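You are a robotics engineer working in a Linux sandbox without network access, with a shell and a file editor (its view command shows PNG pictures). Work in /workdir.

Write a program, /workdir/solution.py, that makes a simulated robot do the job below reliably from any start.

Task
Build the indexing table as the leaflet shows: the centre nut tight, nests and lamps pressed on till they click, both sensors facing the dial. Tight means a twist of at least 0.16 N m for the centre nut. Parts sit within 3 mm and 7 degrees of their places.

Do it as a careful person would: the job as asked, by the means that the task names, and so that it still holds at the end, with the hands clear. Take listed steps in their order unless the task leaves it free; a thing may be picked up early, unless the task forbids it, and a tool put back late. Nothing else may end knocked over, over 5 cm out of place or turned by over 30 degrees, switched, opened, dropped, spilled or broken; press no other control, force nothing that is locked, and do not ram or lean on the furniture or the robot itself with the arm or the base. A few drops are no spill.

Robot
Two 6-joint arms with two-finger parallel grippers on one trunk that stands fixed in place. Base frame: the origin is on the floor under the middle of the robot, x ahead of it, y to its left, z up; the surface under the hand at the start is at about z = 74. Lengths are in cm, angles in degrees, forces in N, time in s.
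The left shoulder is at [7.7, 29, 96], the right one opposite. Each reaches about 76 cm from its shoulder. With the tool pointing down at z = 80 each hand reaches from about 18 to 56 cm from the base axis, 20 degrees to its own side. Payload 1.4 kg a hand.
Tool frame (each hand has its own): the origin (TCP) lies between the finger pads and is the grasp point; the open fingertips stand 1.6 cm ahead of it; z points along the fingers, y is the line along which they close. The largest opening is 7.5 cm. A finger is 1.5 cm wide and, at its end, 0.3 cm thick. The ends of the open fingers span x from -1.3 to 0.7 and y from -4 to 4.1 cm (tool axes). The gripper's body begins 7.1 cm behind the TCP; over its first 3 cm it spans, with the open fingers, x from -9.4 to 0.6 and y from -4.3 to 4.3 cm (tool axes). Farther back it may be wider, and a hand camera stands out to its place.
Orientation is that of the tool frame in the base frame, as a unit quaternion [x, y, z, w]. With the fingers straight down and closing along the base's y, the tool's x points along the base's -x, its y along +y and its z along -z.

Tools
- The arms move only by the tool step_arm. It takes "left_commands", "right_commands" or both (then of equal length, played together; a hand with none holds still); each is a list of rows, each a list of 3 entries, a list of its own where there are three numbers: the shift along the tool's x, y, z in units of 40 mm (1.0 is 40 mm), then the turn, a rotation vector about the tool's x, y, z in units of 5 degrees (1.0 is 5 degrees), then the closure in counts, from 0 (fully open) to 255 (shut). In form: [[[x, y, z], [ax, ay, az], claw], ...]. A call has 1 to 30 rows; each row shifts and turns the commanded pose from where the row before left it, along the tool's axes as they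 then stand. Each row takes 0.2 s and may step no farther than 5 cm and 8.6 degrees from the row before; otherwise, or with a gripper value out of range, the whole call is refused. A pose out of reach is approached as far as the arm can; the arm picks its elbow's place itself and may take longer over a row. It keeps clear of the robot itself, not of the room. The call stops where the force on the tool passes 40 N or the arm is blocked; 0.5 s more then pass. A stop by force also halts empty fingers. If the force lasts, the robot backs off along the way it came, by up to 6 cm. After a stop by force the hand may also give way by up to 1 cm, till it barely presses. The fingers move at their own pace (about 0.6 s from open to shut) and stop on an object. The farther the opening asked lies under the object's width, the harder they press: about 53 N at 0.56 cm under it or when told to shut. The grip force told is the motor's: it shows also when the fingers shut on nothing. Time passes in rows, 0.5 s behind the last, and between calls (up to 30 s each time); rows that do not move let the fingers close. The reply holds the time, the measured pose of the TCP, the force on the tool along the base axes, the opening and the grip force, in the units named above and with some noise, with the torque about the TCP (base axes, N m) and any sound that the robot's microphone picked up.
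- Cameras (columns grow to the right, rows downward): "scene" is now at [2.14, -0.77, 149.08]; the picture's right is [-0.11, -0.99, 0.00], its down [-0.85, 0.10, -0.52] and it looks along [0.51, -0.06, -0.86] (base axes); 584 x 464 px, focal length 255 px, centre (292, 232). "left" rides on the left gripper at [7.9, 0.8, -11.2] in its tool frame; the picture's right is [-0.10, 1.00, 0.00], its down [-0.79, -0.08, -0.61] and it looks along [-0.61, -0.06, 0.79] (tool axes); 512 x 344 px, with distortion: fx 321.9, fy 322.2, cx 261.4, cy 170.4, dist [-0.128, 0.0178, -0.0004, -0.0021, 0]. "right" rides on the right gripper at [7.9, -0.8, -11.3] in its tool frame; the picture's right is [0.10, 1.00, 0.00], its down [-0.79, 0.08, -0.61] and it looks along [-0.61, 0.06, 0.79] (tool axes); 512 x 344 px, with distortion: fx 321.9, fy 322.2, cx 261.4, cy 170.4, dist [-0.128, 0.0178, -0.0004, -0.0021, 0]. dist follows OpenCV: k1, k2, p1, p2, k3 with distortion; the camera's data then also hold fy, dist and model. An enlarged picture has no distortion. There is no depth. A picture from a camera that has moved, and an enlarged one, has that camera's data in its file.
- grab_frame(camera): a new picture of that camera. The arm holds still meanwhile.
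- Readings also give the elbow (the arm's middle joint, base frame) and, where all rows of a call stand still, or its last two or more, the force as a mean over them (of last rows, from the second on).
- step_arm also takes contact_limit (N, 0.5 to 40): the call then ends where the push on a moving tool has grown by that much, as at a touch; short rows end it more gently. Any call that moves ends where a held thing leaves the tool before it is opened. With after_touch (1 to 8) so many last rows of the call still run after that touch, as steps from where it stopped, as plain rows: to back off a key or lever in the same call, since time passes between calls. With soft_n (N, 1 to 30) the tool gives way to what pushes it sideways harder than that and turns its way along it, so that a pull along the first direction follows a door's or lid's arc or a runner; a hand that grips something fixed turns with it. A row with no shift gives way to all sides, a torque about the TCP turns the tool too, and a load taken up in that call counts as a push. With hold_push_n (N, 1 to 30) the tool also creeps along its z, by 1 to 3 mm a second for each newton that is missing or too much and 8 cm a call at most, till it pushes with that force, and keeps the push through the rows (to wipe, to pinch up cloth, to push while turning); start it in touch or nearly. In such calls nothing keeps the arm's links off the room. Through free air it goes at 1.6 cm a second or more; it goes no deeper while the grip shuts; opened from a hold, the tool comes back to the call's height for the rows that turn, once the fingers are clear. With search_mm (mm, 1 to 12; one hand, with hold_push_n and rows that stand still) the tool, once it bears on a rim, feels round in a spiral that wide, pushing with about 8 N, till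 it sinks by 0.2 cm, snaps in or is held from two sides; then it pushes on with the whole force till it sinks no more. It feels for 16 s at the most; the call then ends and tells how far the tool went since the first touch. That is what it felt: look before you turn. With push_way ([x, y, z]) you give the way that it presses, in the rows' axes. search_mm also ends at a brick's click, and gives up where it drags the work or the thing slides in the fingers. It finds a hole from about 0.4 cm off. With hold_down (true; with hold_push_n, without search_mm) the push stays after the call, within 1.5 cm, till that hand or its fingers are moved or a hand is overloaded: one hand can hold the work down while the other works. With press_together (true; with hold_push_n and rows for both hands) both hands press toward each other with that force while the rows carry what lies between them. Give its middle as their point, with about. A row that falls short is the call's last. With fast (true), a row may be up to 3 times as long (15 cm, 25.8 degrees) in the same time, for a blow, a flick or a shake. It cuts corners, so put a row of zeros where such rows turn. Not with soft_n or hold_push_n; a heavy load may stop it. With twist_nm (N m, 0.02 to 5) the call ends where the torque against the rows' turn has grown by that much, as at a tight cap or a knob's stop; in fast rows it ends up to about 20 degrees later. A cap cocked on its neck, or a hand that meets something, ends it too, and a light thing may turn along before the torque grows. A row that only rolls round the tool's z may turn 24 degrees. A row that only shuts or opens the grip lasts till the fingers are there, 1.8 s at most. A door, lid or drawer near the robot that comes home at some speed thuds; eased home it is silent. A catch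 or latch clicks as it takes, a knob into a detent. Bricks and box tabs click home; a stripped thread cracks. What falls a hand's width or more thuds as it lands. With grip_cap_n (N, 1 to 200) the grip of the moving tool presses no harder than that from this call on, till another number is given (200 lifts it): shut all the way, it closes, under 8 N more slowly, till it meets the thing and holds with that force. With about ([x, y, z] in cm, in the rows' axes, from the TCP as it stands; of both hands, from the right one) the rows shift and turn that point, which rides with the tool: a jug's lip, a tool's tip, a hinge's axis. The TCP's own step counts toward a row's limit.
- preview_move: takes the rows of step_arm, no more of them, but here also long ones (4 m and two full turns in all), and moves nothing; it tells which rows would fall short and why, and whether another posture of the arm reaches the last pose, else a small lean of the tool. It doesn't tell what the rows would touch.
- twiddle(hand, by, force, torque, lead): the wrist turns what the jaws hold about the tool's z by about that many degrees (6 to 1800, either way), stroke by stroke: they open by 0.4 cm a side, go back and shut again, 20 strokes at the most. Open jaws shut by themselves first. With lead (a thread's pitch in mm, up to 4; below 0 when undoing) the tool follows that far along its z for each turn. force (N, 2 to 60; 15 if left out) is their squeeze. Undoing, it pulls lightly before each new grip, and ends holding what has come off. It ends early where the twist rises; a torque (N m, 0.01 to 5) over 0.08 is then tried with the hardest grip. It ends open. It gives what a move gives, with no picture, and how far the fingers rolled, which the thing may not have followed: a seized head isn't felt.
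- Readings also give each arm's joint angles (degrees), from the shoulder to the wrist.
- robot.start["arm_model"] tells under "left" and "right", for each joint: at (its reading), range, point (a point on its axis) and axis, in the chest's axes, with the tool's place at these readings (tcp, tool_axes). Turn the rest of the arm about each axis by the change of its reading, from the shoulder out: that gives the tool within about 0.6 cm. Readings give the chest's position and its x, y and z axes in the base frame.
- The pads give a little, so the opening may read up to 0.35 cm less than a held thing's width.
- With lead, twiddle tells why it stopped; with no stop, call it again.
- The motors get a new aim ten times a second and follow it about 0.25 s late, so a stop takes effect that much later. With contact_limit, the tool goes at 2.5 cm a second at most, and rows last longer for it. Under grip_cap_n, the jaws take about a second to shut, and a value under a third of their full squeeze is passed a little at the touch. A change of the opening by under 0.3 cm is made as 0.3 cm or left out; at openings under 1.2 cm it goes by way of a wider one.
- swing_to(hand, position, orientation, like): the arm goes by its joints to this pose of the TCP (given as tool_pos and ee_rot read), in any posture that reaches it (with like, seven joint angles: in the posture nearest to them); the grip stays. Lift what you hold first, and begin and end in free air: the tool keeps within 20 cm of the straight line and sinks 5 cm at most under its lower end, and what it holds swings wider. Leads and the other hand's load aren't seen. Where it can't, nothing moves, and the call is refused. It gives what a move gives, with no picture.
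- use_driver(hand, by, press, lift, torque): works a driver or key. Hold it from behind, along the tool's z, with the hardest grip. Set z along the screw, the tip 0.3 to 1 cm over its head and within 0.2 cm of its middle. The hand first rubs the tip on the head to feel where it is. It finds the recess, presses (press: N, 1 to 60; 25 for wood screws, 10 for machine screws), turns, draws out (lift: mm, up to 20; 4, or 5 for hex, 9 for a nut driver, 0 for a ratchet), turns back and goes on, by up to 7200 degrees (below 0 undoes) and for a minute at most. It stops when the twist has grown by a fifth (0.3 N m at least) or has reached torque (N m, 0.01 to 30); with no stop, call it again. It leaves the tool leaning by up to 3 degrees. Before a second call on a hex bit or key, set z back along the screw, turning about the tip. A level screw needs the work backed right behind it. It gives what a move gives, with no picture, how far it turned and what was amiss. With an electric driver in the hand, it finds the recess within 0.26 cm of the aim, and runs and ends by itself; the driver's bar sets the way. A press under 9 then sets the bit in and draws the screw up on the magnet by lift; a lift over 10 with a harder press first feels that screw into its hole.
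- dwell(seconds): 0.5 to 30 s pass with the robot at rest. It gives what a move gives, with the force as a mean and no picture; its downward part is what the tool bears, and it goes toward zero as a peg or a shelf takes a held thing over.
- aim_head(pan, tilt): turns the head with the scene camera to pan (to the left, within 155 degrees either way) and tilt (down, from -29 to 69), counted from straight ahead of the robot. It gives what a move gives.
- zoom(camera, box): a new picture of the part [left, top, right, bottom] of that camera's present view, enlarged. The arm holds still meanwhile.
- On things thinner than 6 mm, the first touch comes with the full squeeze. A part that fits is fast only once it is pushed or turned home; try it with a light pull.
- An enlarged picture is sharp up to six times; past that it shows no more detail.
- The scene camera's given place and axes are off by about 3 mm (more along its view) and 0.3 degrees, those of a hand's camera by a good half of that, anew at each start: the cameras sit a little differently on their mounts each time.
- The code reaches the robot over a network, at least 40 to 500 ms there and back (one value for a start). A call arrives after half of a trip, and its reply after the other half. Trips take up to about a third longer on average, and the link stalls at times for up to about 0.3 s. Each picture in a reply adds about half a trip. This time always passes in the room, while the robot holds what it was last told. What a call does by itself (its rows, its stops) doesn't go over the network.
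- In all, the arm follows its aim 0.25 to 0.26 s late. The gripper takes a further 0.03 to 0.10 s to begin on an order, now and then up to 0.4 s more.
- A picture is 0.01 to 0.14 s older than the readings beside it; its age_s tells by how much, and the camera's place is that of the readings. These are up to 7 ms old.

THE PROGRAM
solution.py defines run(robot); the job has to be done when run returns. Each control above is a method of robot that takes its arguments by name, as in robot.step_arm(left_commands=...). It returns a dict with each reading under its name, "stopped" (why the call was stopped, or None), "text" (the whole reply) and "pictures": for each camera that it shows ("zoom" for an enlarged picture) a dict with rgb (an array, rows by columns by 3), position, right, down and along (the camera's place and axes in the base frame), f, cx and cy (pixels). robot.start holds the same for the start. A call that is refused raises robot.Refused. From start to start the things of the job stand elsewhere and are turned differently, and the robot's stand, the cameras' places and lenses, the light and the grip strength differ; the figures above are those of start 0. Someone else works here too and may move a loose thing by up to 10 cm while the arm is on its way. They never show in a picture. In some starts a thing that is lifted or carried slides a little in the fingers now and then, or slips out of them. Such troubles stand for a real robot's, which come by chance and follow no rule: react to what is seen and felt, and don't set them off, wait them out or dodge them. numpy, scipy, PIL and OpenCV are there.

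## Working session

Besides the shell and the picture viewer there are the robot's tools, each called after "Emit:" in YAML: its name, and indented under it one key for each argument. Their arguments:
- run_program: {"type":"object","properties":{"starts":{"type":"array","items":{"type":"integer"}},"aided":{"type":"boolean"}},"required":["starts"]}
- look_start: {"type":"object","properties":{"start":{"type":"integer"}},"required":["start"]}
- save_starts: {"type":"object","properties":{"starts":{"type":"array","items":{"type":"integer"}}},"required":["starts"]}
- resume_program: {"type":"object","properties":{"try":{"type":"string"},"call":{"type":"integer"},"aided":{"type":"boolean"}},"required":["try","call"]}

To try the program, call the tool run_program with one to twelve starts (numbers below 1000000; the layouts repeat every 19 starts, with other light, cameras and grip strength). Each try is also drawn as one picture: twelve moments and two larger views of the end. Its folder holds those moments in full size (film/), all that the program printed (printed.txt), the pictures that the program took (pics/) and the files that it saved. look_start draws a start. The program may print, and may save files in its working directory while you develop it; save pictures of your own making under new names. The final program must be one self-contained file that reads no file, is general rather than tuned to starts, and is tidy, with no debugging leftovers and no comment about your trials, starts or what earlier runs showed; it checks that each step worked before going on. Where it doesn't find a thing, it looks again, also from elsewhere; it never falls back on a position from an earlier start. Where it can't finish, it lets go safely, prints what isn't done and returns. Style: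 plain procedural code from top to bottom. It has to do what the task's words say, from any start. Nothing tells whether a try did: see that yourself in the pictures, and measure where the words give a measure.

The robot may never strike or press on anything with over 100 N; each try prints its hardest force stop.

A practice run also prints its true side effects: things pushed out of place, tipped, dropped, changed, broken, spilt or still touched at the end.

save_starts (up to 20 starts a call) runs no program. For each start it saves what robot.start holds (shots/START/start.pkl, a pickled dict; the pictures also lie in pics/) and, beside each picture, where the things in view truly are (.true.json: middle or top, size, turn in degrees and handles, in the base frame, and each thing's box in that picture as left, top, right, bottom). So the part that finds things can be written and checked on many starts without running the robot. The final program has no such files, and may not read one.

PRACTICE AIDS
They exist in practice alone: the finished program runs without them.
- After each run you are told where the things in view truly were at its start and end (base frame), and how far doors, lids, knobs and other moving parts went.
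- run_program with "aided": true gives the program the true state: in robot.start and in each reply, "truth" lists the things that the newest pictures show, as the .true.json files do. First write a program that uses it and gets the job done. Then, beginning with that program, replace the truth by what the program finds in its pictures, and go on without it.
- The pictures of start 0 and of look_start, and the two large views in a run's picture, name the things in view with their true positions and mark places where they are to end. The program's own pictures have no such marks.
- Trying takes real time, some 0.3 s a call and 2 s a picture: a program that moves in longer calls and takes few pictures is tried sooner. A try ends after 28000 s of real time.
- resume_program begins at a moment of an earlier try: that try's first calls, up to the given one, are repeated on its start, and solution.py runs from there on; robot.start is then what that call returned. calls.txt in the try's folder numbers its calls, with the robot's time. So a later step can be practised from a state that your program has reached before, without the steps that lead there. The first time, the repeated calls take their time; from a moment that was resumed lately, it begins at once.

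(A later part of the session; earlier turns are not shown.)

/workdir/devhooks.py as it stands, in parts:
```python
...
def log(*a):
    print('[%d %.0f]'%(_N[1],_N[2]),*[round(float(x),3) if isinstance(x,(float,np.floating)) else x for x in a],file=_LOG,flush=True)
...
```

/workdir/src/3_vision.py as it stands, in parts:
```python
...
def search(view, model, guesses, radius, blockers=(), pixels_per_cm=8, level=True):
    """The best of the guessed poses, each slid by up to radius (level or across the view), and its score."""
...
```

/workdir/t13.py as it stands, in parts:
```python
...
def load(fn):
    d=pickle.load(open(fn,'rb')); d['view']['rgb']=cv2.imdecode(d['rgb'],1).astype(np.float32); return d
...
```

```bash
cd /workdir && cat build.py devhooks.py xf.py lib.py t5.py t22.py t23.py
```

```text
# usage: build.py [exp.py [checkpoint.pkl]]  -> solution.py   (no args: clean build, log(...) lines stripped)
import sys,glob,base64,re
s=''.join(open(f).read() for f in sorted(glob.glob('/workdir/src/[1-9]_*.py')))
if len(sys.argv)>1:
    s+=open('/workdir/devhooks.py').read()
    if len(sys.argv)>2: s+='BLOB=%r\n'%base64.b64encode(open(sys.argv[2],'rb').read())
    s+=open(sys.argv[1]).read()
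else: s=re.sub(r'(?m)^ *log\(.*\n','',s)
open('/workdir/solution.py','w').write(s.rstrip('\n')+'\n'); compile(s,'solution','exec')

# ======== dev hooks
import pickle, time, os, base64, traceback
np.set_printoptions(precision=2,suppress=True,linewidth=200)
_LOG=open('log.txt','w'); _N=[0,0,0.]; _T0=time.time()
def log(*a):
    print('[%d %.0f]'%(_N[1],_N[2]),*[round(float(x),3) if isinstance(x,(float,np.floating)) else x for x in a],file=_LOG,flush=True)
def _draw(view,items,blockers=()):
    im=np.clip(view['rgb'][:,:,::-1],0,255).astype(np.uint8).copy()
    for (model,T),col in zip(items,[(0,255,255),(255,0,255),(0,255,0),(0,128,255)]*19):
        X,u,n=visible_edges(view,model,T,blockers)
        for x,y in u: cv2.circle(im,(int(x*16),int(y*16)),9,col,-1,cv2.LINE_AA,4)
    return im
_fit=fit; KEEP=[False]
def fit(view,model,T,spread,blockers=(),reaches=(6,4,3,2)):
    f=_fit(view,model,T,spread,blockers,reaches)
    if view['rgb'].shape[1]==512:
        _N[0]+=1; os.makedirs('f',exist_ok=True)
        im=_draw(view,[(model,f['pose'])],blockers); cv2.putText(im,'%d c%d %.2f'%(_N[0],_N[1],f['share']),(4,14),0,.5,(0,0,255),1)
        cv2.imwrite('f/%03d.jpg'%_N[0],im)
        name=next((k for k,v in KINDS.items() if v.model[0]['corners'] is model[0]['corners']),'model')
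        log('   fit',_N[0],name,'share %.2f n %d'%(f['share'],f['count']),step_to(T,f['pose']))
        if KEEP[0]: pickle.dump(dict(rgb=cv2.imencode('.png',np.clip(view['rgb'],0,255).astype('uint8'))[1],view={k:view[k] for k in('f','centre','pose')},name=name,T=T,pose=f['pose'],blockers=blockers,spread=spread,model=model),open('f/%03d.pkl'%_N[0],'wb'))
    return f
class _Robot:
    def __init__(s,r): s._r=r; s.start=r.start; s.Refused=r.Refused; s.last=r.start
    def __getattr__(s,n):
        def call(**kw):
            r=getattr(s._r,n)(**kw); _N[1]+=1
            if 'time_s' in r: _N[2]=r['time_s']; s.last=r
            opts={k:v for k,v in kw.items() if not k.endswith('commands')}
            if n not in('zoom','grab_frame'):
                h=kw.get('hand') or ('left' if 'left_commands' in kw else 'right')
                extra={k:v for k,v in r.items() if k not in s.start and k not in('stopped','text','pictures','truth','stops so far') and not k.startswith('stopped') and 'allow' not in k and 'mean' not in k}
                if VERBOSE[0] or r.get('stopped') or extra: log('  ',n,h[0],len(kw.get(h+'_commands',[])),opts or '','F',r.get(h+'_wrist_force'),'gap',r.get(h+'_finger_gap'),r.get(h+'_finger_force'),r.get('stopped') or '',extra or '')
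            return r
        return call
VERBOSE=[True]
def checkpoint(job,name):
    d={k:v for k,v in vars(job).items() if k not in('robot','wide')}
    d['wide']={h:dict(v,rgb=np.zeros((344,512,0))) for h,v in job.wide.items()}
    pickle.dump((d,_N[1]),open(f'ck_{name}.pkl','wb')); log('checkpoint',name,'call',_N[1])
def restore(robot,blob):
    d,n=pickle.loads(base64.b64decode(blob)); _N[1]=n
    return SimpleNamespace(robot=robot,**d)
def shot(job,name,cam='scene',at=None,mag=5):
    p=job.robot.grab_frame(camera=cam)['pictures'][cam]
    if at is not None:
        v=as_view(p); size=np.array(p['rgb'].shape[1::-1]); c=np.clip(project(v,at),size/mag/2,size-size/mag/2)
        p=job.robot.zoom(camera=cam,box=np.r_[c-size/mag/2,c+size/mag/2].tolist())['pictures']['zoom']
    cv2.imwrite(f's_{name}.jpg',p['rgb'][:,:,::-1]); return p

def keep_survey(job,view):
    im=_draw(view,[(KINDS[p.kind].model,p.pose) for p in job.parts]); cv2.imwrite('survey%d.jpg'%_N[1],im)
    cv2.imwrite('survey%d.png'%_N[1],np.clip(view['rgb'][:,:,::-1],0,255).astype('uint8'))
    pickle.dump(dict(view={k:view[k] for k in('f','centre','pose')},base=job.base,bench=job.bench,leaflet=job.leaflet,done=[(s.name,s.part.pose) for s in done_steps(job)]),open('survey%d.pkl'%_N[1],'wb'))
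def go(job):
    try:
        for step in job.steps.values():
            if step.part is None:
                checkpoint(job,step.name.replace(' ','_'))
                if not do_step(job,step): log('FAILED',step.name); break
        checkpoint(job,'end')
        clear_hands(job)
        for arm in job.arms.values(): park(job,arm)
        shot(job,'end',at=apply(job.base,(1.5,-2,3)),mag=4)
    except Exception: log('CRASH',traceback.format_exc())
    log('END',len(done_steps(job)),'real',time.time()-_T0)

def run(robot):
    robot=_Robot(robot); VERBOSE[0]=False; KEEP[0]=True
    go(restore(robot,BLOB) if 'BLOB' in globals() else new_job(robot))
import glob,pickle,time,os
for f in sorted(glob.glob('/workdir/src/[1-9]_*.py')): exec(compile(open(f).read(),f,'exec'))
np.set_printoptions(precision=2,suppress=True,linewidth=170)
def draw(view,items,sc=1,blockers=()):
    im=cv2.resize(np.clip(view['rgb'][:,:,::-1],0,255).astype(np.uint8),None,fx=sc,fy=sc,interpolation=cv2.INTER_CUBIC)
    for (model,T),col in zip(items,[(0,255,255),(255,0,255),(0,255,0),(0,128,255)]*19):
        X,u,n=visible_edges(view,model,T,blockers)
        for x,y in (u+.5)*sc-.5: cv2.circle(im,(int(x*16),int(y*16)),10,col,-1,cv2.LINE_AA,4)
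    return im
def sheet(ims,cols,fn='v/a.png',sc=1):
    h=max(i.shape[0] for i in ims); w=max(i.shape[1] for i in ims); M=np.zeros((-(-len(ims)//cols)*h,cols*w,3),np.uint8)
    for k,i in enumerate(ims): r,c=divmod(k,cols); M[r*h:r*h+i.shape[0],c*w:c*w+i.shape[1]]=i
    cv2.imwrite(fn,cv2.resize(M,None,fx=sc,fy=sc,interpolation=cv2.INTER_AREA))
def log(*a): pass
from lib import *
import sys,lib
def mkjob(s):
    L=pickle.load(open(f'shots/lay{s}.pkl','rb'))
    arms={h:SimpleNamespace(hand=h,errors=USUAL_ERRORS,load=None) for h in SIDES}
    return SimpleNamespace(base=L['base'],leaflet=L['leaflet'],bench=L['bench'],parts=[SimpleNamespace(kind=k,pose=T) for k,T in L['parts']],steps=leaflet_steps(),arms=arms)
if __name__=='__main__':
  for s in map(int,sys.argv[1:]):
    job=mkjob(s); t0=time.time(); out=[]
    for st in job.steps.values():
        txt=''
        for _ in range(3):
            pl=min((plan_carry(job,p,st) for p in loose_parts(job,st.kind)),key=lambda p:p.cost); part=pl.part
            if np.isinf(pl.cost): txt+='FAIL r=%.1f'%min(norm(part.pose[:2,3]-shoulder(h)[:2]) for h in SIDES); break
            txt+=f'{pl.arm.hand[0]}{-np.degrees(np.arcsin(pl.grip[2,0])):.0f}'+('>' if pl.spot is not None else '')+f'({pl.cost:.1f})'
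            if pl.spot is None: break
            part.pose=pl.spot
        st.part=part; restack(job)
        if '>' in txt or pl.cost>2: out.append(st.name+':'+txt)
    print(s,'%.0fs'%(time.time()-t0),' | '.join(out),flush=True)
exec(open('lib.py').read())
import pickle
d,n=pickle.load(open('runs/030_start9/ck_nest_for_blue.pkl','rb')); job=SimpleNamespace(**d)
step=job.steps['nest for blue']
plan=next_plan(job,step); arm=plan.arm; arm.load=plan.part; arm.hold=inv(plan.grip); plan.part.pose=None
seat=seat_of(job,step); turn=best_turn(job,arm,seat,step.rise)
T=holding_at(arm,seat@flat(yaw=turn)); j,st=wanted_angles(arm,T); print(arm.hand,j,st,arm.errors)
for push in (18,28,38):
    a=j+bearing(arm,j,push); P=forward(arm.hand,a); print(push,a,inverse(arm.hand,P),P[:3,3]-forward(arm.hand,j)[:3,3])
import re,sys,glob
for d in sorted(glob.glob('runs/%s_start*'%sys.argv[1])):
    out=[];cur=None
    for l in open(d+'/log.txt'):
        m=re.match(r'\[(\d+) \d+\]\s+(\w+)(.*)',l)
        if not m: continue
        n,k,r=int(m[1]),m[2],m[3]
        if k=='CARRY':
            cur=re.match(r' (.*) -> (.*) (left|right) tilt (\S+)',r); 
            if re.search(sys.argv[2],cur[1]) and '[' not in cur[2]: out.append('\n  %s %s%.0f:'%(cur[2][-6:],cur[3][0],float(cur[4]))); on=True
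            else: on=False
        if not cur or not on: continue
        if k=='hover': out.append(' '); 
        if k=='sink':
            v=[float(x) for x in re.findall(r'-?\d+\.\d*',r.split('[')[1])]
            if out[-1].startswith('s'): out.pop()
            out.append('s%.2f'%v[2]); last=n
        if k=='click': out.append('(%s%d)'%(r.split()[0][0],n-last))
        if k=='pull': out.append('p'+r.strip()[:3])
        if k=='TROUBLE': out.append(' TROUBLE')
    print(d[-7:],''.join(out).replace('\n',' |'))
```

```bash
cd /workdir && ls runs | tr '\n' ' ' | cut -c1-1500; echo; grep -h -o "'heard': [^,}]*" runs/0[23]*/log.txt | sort | uniq -c; for f in $(grep -l "left the tool" runs/0[123]*/log.txt); do echo $f; grep -B400 "left the tool" $f | grep -E "CARRY|grip miss|left the tool" | tail -3 | cut -c1-260; done
```

```text
002_start0 003_start3 004_start3 005_start3 006_start14 006_start3 006_start7 007_start7 008_start7 009_start0 009_start1 009_start2 009_start3 009_start4 009_start5 009_start6 009_start7 009_start8 009_start9 010_start10 010_start11 010_start12 010_start13 010_start14 010_start15 010_start16 010_start17 010_start18 011_start0 012_start5 013_start0 014_start0 014_start12 014_start7 015_start7 016_start0 016_start12 016_start7 017_start0 018_start0 019_start0 020_start0 021_start0 022_start0 023_start0 023_start12 023_start7 024_start0 025_start0 025_start12 025_start3 025_start5 025_start7 025_start9 026_start0 027_start9 029_start1 030_start1 030_start10 030_start11 030_start13 030_start14 030_start15 030_start16 030_start2 030_start4 030_start6 030_start8 030_start9 031_start1 031_start11 031_start13 031_start15 031_start6 031_start8 

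      1 'heard': 'pop'
    112 'heard': 'snap'
      1 'heard': 'thud
      4 'heard': 'thud'
runs/016_start12/log.txt
[44 74]   grip miss [0.05 0.1  0.11] droop [-0.08  0.07 -0.04 -0.04  0.08  0.06]
[46 78]    step_arm l 19  F [-0.6, 0.2, 0.2] gap 0.0 39.0 stopped in row 5 (left hand): the held thing left the tool; the commanded pose is now the measured one {'stopped in row 5 (left hand)': 'the held thing left the tool; the commanded pose is now the measu
runs/030_start10/log.txt
[200 318] CARRY nut -> centre nut left tilt 20.0 cost 1.025 from [35.07 18.43]
[210 329]   grip miss [ 0.08 -0.01  0.02] droop [ 0.01 -0.15  0.15 -0.23 -0.02  0.12]
[303 705]    step_arm l 1 {'grip_cap_n': 25} F [0.8, -0.3, -0.7] gap 0.61 0.1 stopped in row 1 (left hand): the held thing left the tool; the commanded pose is now the measured one 
runs/030_start14/log.txt
[42 64] CARRY tall bush -> tall bush left tilt 10.0 cost 1.699 from [30.12 -1.6 ]
[52 96]   grip miss [-0.08  0.08 -0.12] droop [0. 0. 0. 0. 0. 0.]
[54 101]    step_arm l 13  F [-2.5, 1.6, 0.3] gap 0.0 44.8 stopped in row 11 (left hand): the held thing left the tool; the commanded pose is now the measured one 
runs/030_start2/log.txt
[209 362] CARRY nut -> centre nut right tilt 30.0 cost 1.577 from [36.75  1.88]
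[222 384]   grip miss [-0.05 -0.02 -0.03] droop [-0.01 -0.16  0.02 -0.07  0.01 -0.03]
[382 775]    step_arm r 15 {'twist_nm': 0.28, 'grip_cap_n': 25} F [-3.0, -1.6, -0.7] gap 0.68 0.0 stopped in row 5 (right hand): the held thing left the tool; the commanded pose is now the measured one 
runs/030_start8/log.txt
[150 256] CARRY dial -> dial left tilt 15.0 cost 0.221 from [53.44 29.05]
[162 271]   grip miss [-0.06 -0.   -0.11] droop [ 0.02 -0.12 -0.    0.03  0.    0.01]
[164 275]    step_arm l 17  F [-0.5, -1.0, -1.0] gap 0.0 38.4 stopped in row 7 (left hand): the held thing left the tool; the commanded pose is now the measured one 
```

```bash
cd /workdir && cat t21.py; grep -h "SLID" runs/030*/log.txt | wc -l; grep "SLID" runs/030*/log.txt | cut -c6-190 | head -40
```

```text
from t5 import *
for s in range(19):
    job=mkjob(s); out=[]
    for p in job.parts:
        r=min(norm(p.pose[:2,3]-shoulder(h)[:2]) for h in SIDES)
        if r>64.5:
            q=apply(inv(job.base),p.pose[:3,3]); behind=abs(q[1]+2)<20 
            out.append('%s (%.0f,%.0f) r%.1f%s'%(p.kind,*p.pose[:2,3],r,' B%.0f'%(q[0]-12.2) if behind else ''))
    print(s,'base',job.base[:2,3].round(0),' | '.join(out))
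22
030_start1/log.txt:[744 1438]   hold [-0.02 -0.01 -0.03  0.02 -0.09  0.  ] 0.594 loose [-0.03  0.03 -0.22  0.02  1.08  0.  ] 0.875 SLID
030_start1/log.txt:[771 1479]   hold [-0.02 -0.05  0.01 -0.01  0.02  0.  ] 0.591 loose [0.12 0.05 0.06 0.05 0.55 0.01] 0.89 SLID
030_start1/log.txt:[794 1516]   hold [ 0.01 -0.02 -0.    0.01 -0.01  0.  ] 0.544 loose [-0.15  0.04 -0.34  0.01  4.79 -0.  ] 0.832 SLID
030_start1/log.txt:[842 1601]   hold [-0.    0.05 -0.01  0.01  0.01 -0.  ] 0.828 loose [ 0.07 -0.04 -0.02 -2.76 -0.73 -0.  ] 0.982 SLID
030_start11/log.txt:[943 2202]   hold [ 0.    0.01  0.03  0.01  0.1  -0.  ] 0.397 loose [ 0.15  0.04 -0.19  0.   -0.03  0.  ] 0.733 SLID
030_start11/log.txt:[1012 2338]   hold [-0.    0.05  0.01  0.    0.   -0.  ] 0.616 loose [-0.02  0.09  0.03  0.04  0.05 -0.01] 0.78 SLID
030_start13/log.txt:[572 1078]   hold [ 0.   -0.03  0.   -0.    0.01  0.  ] 0.193 loose [ 0.14 -0.23  0.02 -0.72 -0.38  0.  ] 1.0 SLID
030_start13/log.txt:[817 1459]   hold [ 0.01  0.05  0.02  0.01 -0.01 -0.  ] 0.814 loose [ 0.07 -0.01  0.03 -2.57 -1.79 -0.  ] 0.945 SLID
030_start2/log.txt:[56 94]   hold [ 0.01 -0.02 -0.02 -0.01  0.01  0.  ] 0.464 loose [ 0.03 -0.01  0.28 -0.14  0.36  0.  ] 1.0 SLID
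030_start2/log.txt:[111 203]   hold [ 0.01  0.01  0.   -0.    0.05  0.  ] 0.5 loose [ 0.05 -0.02  0.21 -0.01  1.44 -0.  ] 1.0 SLID
030_start4/log.txt:[410 886]   hold [ 0.03 -0.02  0.02 -0.   -0.03 -0.  ] 0.415 loose [ 0.1   0.09 -0.01  0.18 -0.38  0.  ] 1.0 SLID
030_start4/log.txt:[565 1188]   hold [-0.01  0.03 -0.01 -0.08  0.06  0.  ] 0.68 loose [0.04 0.16 0.07 0.92 0.08 0.  ] 0.805 SLID
030_start6/log.txt:[529 1054]   hold [0.   0.01 0.01 0.01 0.05 0.  ] 0.5 loose [-0.11  0.06 -0.08  0.04  0.46  0.  ] 1.0 SLID
030_start6/log.txt:[834 1603]   hold [ 0.03  0.01  0.02  0.01 -0.02  0.  ] 0.61 loose [  0.57  -0.14   0.01  -2.77 -10.38  -0.  ] 0.886 SLID
030_start8/log.txt:[244 379]   hold [-0.    0.01  0.   -0.   -0.01  0.  ] 0.278 loose [-0.1   0.03  0.38  0.07  0.31 -0.  ] 0.776 SLID
030_start8/log.txt:[752 1346]   hold [ 0.    0.04  0.02 -0.01 -0.01 -0.  ] 0.806 loose [-0.01  0.04  0.05  0.67 -2.54 -0.  ] 0.938 SLID
030_start9/log.txt:[59 94]   hold [-0.01  0.03 -0.02 -0.   -0.08 -0.  ] 0.627 loose [ 0.09  0.06  0.15  0.06 -0.36  0.  ] 0.808 SLID
030_start9/log.txt:[199 334]   hold [-0.01  0.02 -0.02  0.06 -0.36 -1.46] 0.56 loose [ 0.02 -0.04 -0.02 -2.36  0.59 -5.06] 0.813 SLID
030_start9/log.txt:[405 962]   hold [ 0.   -0.01  0.   -0.   -0.    0.  ] 0.302 loose [  0.18  -0.03   0.21  -2.72 -10.12   0.  ] 1.0 SLID
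030_start9/log.txt:[679 1443]   hold [-0.01 -0.   -0.    0.01 -0.01  0.  ] 0.372 loose [0.15 0.03 0.18 0.02 0.35 0.  ] 0.975 SLID
030_start9/log.txt:[754 1566]   hold [ 0.    0.03  0.01 -0.03 -0.01 -0.  ] 0.601 loose [-0.06 -0.14  0.12  1.05 -0.01  0.  ] 0.76 SLID
030_start9/log.txt:[804 1648]   hold [-0.01 -0.01 -0.02  0.01 -0.04  0.  ] 0.643 loose [ 0.05 -0.    0.18  0.03  0.82  0.  ] 0.832 SLID
```

```bash
cd /workdir && python3 t21.py; ls shots | tr '\n' ' ' | cut -c1-600; ls runs/030_start16 | tr '\n' ' '
```

```text
0 base [46.  2.] 
1 base [46. 12.] 
2 base [51. -3.] sensor (69,3) r68.2 B6 | nest (69,-6) r67.7 B6 | yellow workpiece (76,-36) r70.3
3 base [46.  7.] sensor (71,43) r66.4 | nest (74,-16) r69.0
4 base [46. -3.] nest (65,2) r65.6 B7
5 base [46.  2.] green lamp (70,-22) r64.7
6 base [46. -8.] green workpiece (69,-45) r65.0
7 base [45.  3.] red lamp (73,-28) r67.1
8 base [46.  2.] nut (77,24) r71.2
9 base [46. -3.] sensor (68,0) r68.7 B10
10 base [46.  2.] 
11 base [46.  2.] 
12 base [46.  2.] star wheel (69,45) r64.9 | nest (63,0) r64.8 B5
13 base [46. 12.] crank (73,-18) r67.6 | yellow workpiece (71,-36) r64.9
14 base [46. 13.] green workpiece (65,4) r64.8 B7 | red workpiece (71,-16) r66.2
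15 base [46.  2.] red lamp (74,-28) r68.3
16 base [52.  7.] post (71,51) r68.5 | red lamp (80,-27) r74.1 | nest (71,-1) r71.3 B7
17 base [46.  2.] 
18 base [41. 17.] post (62,63) r65.4
0 1 10 11 12 13 14 15 16 17 18 2 3 35 4 5 54 6 7 8 9 lay0.pkl lay1.pkl lay10.pkl lay11.pkl lay12.pkl lay13.pkl lay14.pkl lay15.pkl lay16.pkl lay17.pkl lay18.pkl lay2.pkl lay3.pkl lay4.pkl lay5.pkl lay6.pkl lay7.pkl lay8.pkl lay9.pkl 
calls.txt ck_centre_nut.pkl ck_crank.pkl ck_dial.pkl ck_end.pkl ck_nest_for_blue.pkl ck_nest_for_green.pkl ck_nest_for_red.pkl ck_nest_for_yellow.pkl ck_short_bush.pkl ck_star_wheel.pkl ck_tall_bush.pkl f film film.png log.txt pics printed.txt s_end.jpg s_trouble498.jpg s_trouble511.jpg s_trouble523.jpg s_trouble535.jpg s_trouble547.jpg s_trouble559.jpg solution.py survey16.jpg survey16.pkl survey16.png survey511.jpg survey511.pkl survey511.png survey523.jpg survey523.pkl survey523.png survey535.jpg survey535.pkl survey535.png survey547.jpg survey547.pkl survey547.png survey559.jpg survey559.pkl survey559.png 
```

```bash
cd /workdir && python3 -c "
import cv2
a=cv2.imread('runs/030_start16/survey16.png'); print(a.shape); cv2.imwrite('v/a.png',cv2.resize(a,None,fx=.6,fy=.6,interpolation=cv2.INTER_AREA))"; python3 - <<'E'
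import json,glob
for s in (16,35,54):
    f=glob.glob(f'/workdir/shots/{s}/**/*scene*.true.json',recursive=True)
    d=json.load(open(f[0])); d=d if isinstance(d,list) else d.get('things',d)
    print(s,[(t.get('name'),t.get('middle') or t.get('top')) for t in d][:20] if isinstance(d,list) else str(d)[:1500])
E
```

```text
(704, 2272, 3)
16 [('short bush', None), ('tall bush', None), ('drive crank', None), ('star wheel', None), ('dial plate', None), ('red workpiece', None), ('yellow workpiece', None), ('green workpiece', None), ('blue workpiece', None), ('sensor post', None), ('sensor post', None), ('light sensor', None), ('centre nut', None), ('dial nest', None), ('dial nest', None), ('dial nest', None)]
35 [('short bush', None), ('tall bush', None), ('drive crank', None), ('star wheel', None), ('dial plate', None), ('red workpiece', None), ('yellow workpiece', None), ('green workpiece', None), ('blue workpiece', None), ('sensor post', None), ('light sensor', None), ('sensor post', None), ('light sensor', None), ('centre nut', None), ('dial nest', None), ('dial nest', None)]
54 [('short bush', None), ('tall bush', None), ('drive crank', None), ('star wheel', None), ('dial plate', None), ('red workpiece', None), ('yellow workpiece', None), ('green workpiece', None), ('blue workpiece', None), ('sensor post', None), ('light sensor', None), ('sensor post', None), ('light sensor', None), ('centre nut', None), ('dial nest', None), ('dial nest', None)]
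```

View /workdir/v/a.png

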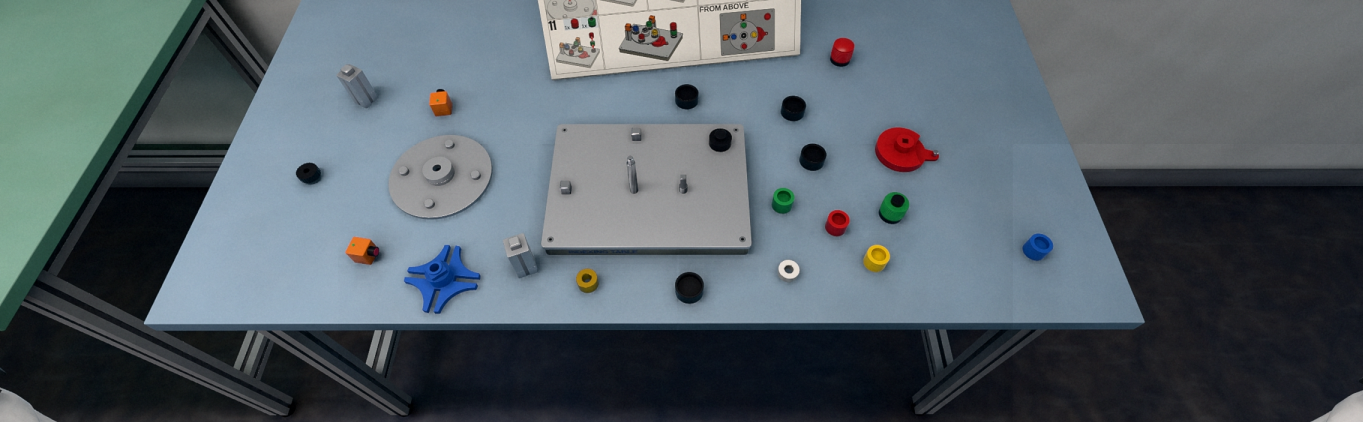

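```bash
cd /workdir && python3 t23.py 030 'lamp' | cut -c1-330; python3 t23.py 030 'nest' | cut -c1-330; grep -h SEATED runs/030*/log.txt | python3 -c "
import sys,re,collections,numpy as np
D=collections.defaultdict(list)
for l in sys.stdin:
    m=re.search(r'SEATED (.*) \[(.*)\] (\S+) (\S+)',l); n=m[1]; n='nest' if 'nest' in n else 'wp' if 'workp' in n else n
    D[n].append([*map(float,m[2].split()),float(m[3]),float(m[4])])
np.set_printoptions(precision=2,suppress=True,linewidth=200)
for n,v in D.items():
    v=np.array(v); print(n,len(v),'xy',np.hypot(v[:,0],v[:,1]).max().round(2),'z',v[:,2].min(),v[:,2].max(),'lean',np.hypot(v[:,3],v[:,4]).max().round(1),'yaw',abs(v[:,5]).max(),'share',v[:,6].min(),'n',v[:,7].min())
"
```

```text
_start1  |  n lamp r25: s0.60(T1) |  d lamp r30: s0.54(T1)
start10 
start11  |  n lamp r25: s0.83 s0.80 s0.81 s0.89 s0.86 s0.71(T1) |  d lamp r25: s0.71(T1)
start13  |  n lamp r40: s0.55(T2) |  d lamp r30: s0.55(T1)
start14 
start15  |  n lamp r40: s0.81 s0.81 s0.78 s0.81 s0.82 s0.81(F9)p2.3 s0.64(T2) |  d lamp r50: s0.53(T2)
start16 
_start2 
_start4  |  n lamp r35: s0.64(T1) |  d lamp r20: s0.52(T1)
_start6  |  n lamp r-0: s0.87 s0.73(T2) |  d lamp r-0: s0.93 s0.89 s0.94 s0.84 s0.91 s0.86 s0.87 s0.94 s0.96 s0.90 s0.92 s0.97 s0.90(F6)p1.7 s0.57(F6)p0.1
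_start8  |  n lamp r20: s0.82 s0.88 s0.84 s0.78(F7)p2.1 s0.79(F7)p2.1 s0.74(T1) |  d lamp r35: s0.74(T1)
_start9  |  n lamp r-0: s0.66(F6)p2.0 s0.63(T2) |  d lamp r-0: s0.66(T1)
_start1  |  r blue l-0: s0.34 s0.30 s0.32 s0.26 s0.27 s-0.06(T2) |   green l10: s0.24 s0.27 s0.25 s0.34 s0.37 s0.32 s0.32 s-0.18(T4) |  yellow r30: s-0.12(T1) |  or red l35: s-0.08(T1)
start10 
start11  |  r blue l10: s-0.23(T1) |   green r30: s-0.07(T2) |  yellow r15: s0.00(T1) |  or red r15: s0.28 s-0.05(T1)
start13  |  r blue l-0: s-0.10(T1) |   green l35: s-0.02(T1) |  yellow r25: s-0.09(T1) |  or red r25: s0.45 s0.46 s0.45 s0.42 s0.44 s0.42 s0.39 s0.43 s0.43 s0.49 s0.49 s0.47 s0.46 s0.48 TROUBLEs0.06 |  or red l-0: s0.36 s-0.12(T1)
start14 
start15  |  r blue l-0: s-0.09(T1) |   green r30: s-0.07(T2) |  yellow r-0: s0.00(T1) |  or red r30: s0.12(T1)
start16  |  r blue l-0: s0.29 s-0.21(T2) |   green r45: s0.04(T8) |  yellow r30: s-0.02(T1) TROUBLE TROUBLE TROUBLE TROUBLE TROUBLE TROUBLE
_start2 
_start4  |  r blue r20: s-0.10(T1) |   green r20: s0.29 s-0.16(T1) |  yellow r-0: s0.04(T1) |  or red l50: s-0.07(T4)
_start6  |  r blue r-0: s-0.21(T1) |   green r15: s-0.14(T1) |  yellow r25: s-0.04(T1) |  or red r30: s-0.03(T1)
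_start8  |  r blue r30: s-0.11(T1) |   green r30: s-0.10(T2) |  yellow r15: s-0.07(T1) |  or red r15: s-0.06(T1)
_start9  |  r blue r15: s0.18(F6)p1.6 s-0.06(F5)p17. s21.57 s18.89 s18.99 s18.58 s19.15 s19.09 s19.55 s18.89 s18.63 s19.05 s18.61 s18.56 TROUBLEs1.00 |  r blue r15: s-0.22(T1) |   green r20: s-0.23(T1) |  yellow r25: s0.27 s0.25 s-0.20(T2) |  or red r35: s-0.09(T1)
tall bush 11 xy 0.05 z -0.07 0.02 lean 0.5 yaw 0.0 share 0.958 n 48.0
short bush 11 xy 0.05 z -0.02 0.05 lean 0.4 yaw 0.0 share 0.952 n 42.0
crank 11 xy 0.02 z 0.0 0.05 lean 0.3 yaw 1.14 share 0.76 n 230.0
star wheel 11 xy 0.08 z -0.11 0.02 lean 0.5 yaw 0.2 share 0.822 n 325.0
dial 11 xy 0.04 z -0.07 0.03 lean 0.3 yaw 0.18 share 0.818 n 342.0
centre nut 9 xy 0.06 z -0.05 0.05 lean 0.4 yaw 0.0 share 0.774 n 79.0
nest 35 xy 0.12 z -0.23 0.01 lean 0.4 yaw 0.0 share 0.773 n 42.0
wp 32 xy 0.08 z -0.05 0.09 lean 0.7 yaw 0.0 share 0.953 n 86.0
far post 8 xy 0.03 z -0.08 -0.01 lean 0.4 yaw 0.78 share 0.6 n 31.0
left post 8 xy 0.05 z -0.11 0.03 lean 0.6 yaw 0.7 share 0.746 n 132.0
far sensor 8 xy 0.06 z -0.08 0.02 lean 0.7 yaw 0.42 share 0.802 n 96.0
left sensor 8 xy 0.05 z -0.04 0.03 lean 0.4 yaw 0.22 share 0.804 n 105.0
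green lamp 8 xy 0.09 z -0.19 0.11 lean 0.5 yaw 0.0 share 0.701 n 130.0
red lamp 8 xy 0.14 z -0.06 0.14 lean 0.5 yaw 0.0 share 0.734 n 52.0
```

```bash
cd /workdir && for d in runs/030_start* runs/025_start*; do python3 - $d <<'E'
import sys,re
o=[];n=0
for l in open(sys.argv[1]+'/log.txt'):
    m=re.search(r'tighten (\d+) \[.*, (\S+)\]',l)
    if m: o.append(('| ' if m[1]=='3' else '')+m[2])
    m=re.search(r'stroke (\S+) (\S+) .*, (\S+)\] (True|False)',l)
    if m:
        n+=1
        if m[4]=='True': o.append('<%d t%.0f l%s q%s>'%(n,float(m[1]),m[2],m[3]))
print(sys.argv[1][5:],' '.join(o)[:420])
E
done; grep -h "Grip\|gap 2.9\|gap 3.0" runs/030_start1/log.txt | head -3 | cut -c1-200
```

```text
030_start1 <15 t139 l0.022 q0.05> | 0.05 0.03 0.07 0.05 0.05 0.02 0.04 0.07 0.08 0.03 0.06 0.08 0.06 0.0 0.12 <16 t31 l0 q-0.09> | 0.64
030_start10 
030_start11 <18 t118 l0 q0.07> | 0.05 0.07 0.06 0.05 0.09 0.05 0.03 0.06 0.08 0.01 0.02 0.05 0.05 0.08 0.04 <19 t118 l0 q0.06> | 0.06 0.06 0.07 0.03 0.08 0.04 0.0 0.07 0.1 0.0 0.04 0.02 0.06 0.07 0.05 <20 t118 l0 q0.07> | 0.05 0.03 0.06 0.02 0.07 0.07 0.05 0.08 0.04 0.06 0.0 0.07 0.1 0.05 0.03 <21 t118 l0 q0.06> | 0.05 0.06 0.07 0.03 0.05 0.06 0.04 0.04 0.02 0.01 0.03 0.05 0.04 0.06 0.07 <22 t118 l0 q0.05> | 0.07 0.07 0.02 0.08 
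030_start13 <15 t139 l0.022 q0.05> | 0.0 0.07 0.02 0.05 0.03 0.05 0.08 0.02 0.09 0.07 0.04 0.05 0.05 0.06 0.05 <16 t43 l0 q-0.06> | 0.34 0.34 0.35 0.43 0.62
030_start14 
030_start15 <21 t100 l0.007 q0.03> | 0.06 0.07 0.07 0.02 0.05 0.02 0.07 0.05 0.05 0.06 0.05 0.09 0.11 0.11 0.13 <22 t18 l0 q-0.13> | 0.33 0.58
030_start16 <18 t119 l0 q0.03> | 0.03 0.09 0.06 0.05 0.07 0.06 0.07 0.07 0.07 0.1 0.09 0.02 0.06 0.08 0.04 <19 t119 l0 q0.07> | -0.03 0.03 0.01 0.03 0.04 0.06 -0.01 0.04 0.09 -0.06 0.02 0.01 -0.01 0.04 0.06 <20 t106 l0 q-0.22> | 0.33 0.47
030_start2 <21 t99 l0.01 q0.07> | 0.06 0.05 0.03 0.05 0.06 0.05 0.1 0.05 0.05 0.05 0.06 0.08 0.08 0.09 0.05 <22 t99 l0 q0.04> | 0.03 0.0 0.02 0.04 0.05 0.06 0.04 0.07 0.02 0.03 0.04 0.04 0.08 0.03 0.03
030_start4 <15 t140 l0.021 q-0.03> | 0.06 0.05 0.05 0.04 0.04 0.02 0.04 0.05 0.07 0.07 0.07 0.04 0.12 0.14 0.21 <16 t28 l0 q-0.12> | 0.25 0.28 0.68
030_start6 <15 t140 l0.021 q0.07> | 0.06 0.04 0.07 0.07 0.09 0.04 0.07 0.06 0.0 0.08 0.08 0.07 0.05 0.0 0.13 <16 t32 l0 q-0.16> | 0.33 0.32 0.57
030_start8 <15 t140 l0.019 q0.04> | 0.06 0.1 0.13 0.15 0.19 0.23 0.24 0.25 0.22 0.32 0.12 0.28 0.39 0.61
030_start9 <15 t35 l0.119 q-0.26> | 0.15 0.25 0.28 0.38 0.66
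025_start0 <18 t117 l0 q0.0> | 0.56
025_start12 
025_start3 <15 t139 l0.022 q0.04> | 0.06 0.06 0.09 0.08 0.01 0.05 0.0 0.02 0.03 0.06 0.09 0.03 0.05 0.08 0.17 <16 t19 l0 q-0.13> | 0.28 0.31 0.69
025_start5 <15 t140 l0.019 q0.01> | 0.04 0.05 0.03 0.06 0.07 0.05 0.04 0.03 0.03 0.05 0.05 0.04 0.04 0.03 0.05 <16 t46 l0 q-0.1> | 0.39 0.43 0.38 0.28 0.43 0.59
025_start7 <15 t140 l0.019 q0.06> | 0.09 0.05 0.06 0.04 0.06 0.07 0.1 0.09 0.03 0.11 0.13 0.15 0.18 0.21 0.21 <16 t23 l0 q-0.13> | 0.3 0.31 0.7
025_start9 <18 t119 l0 q0.18> | 0.3 0.31 0.65
```

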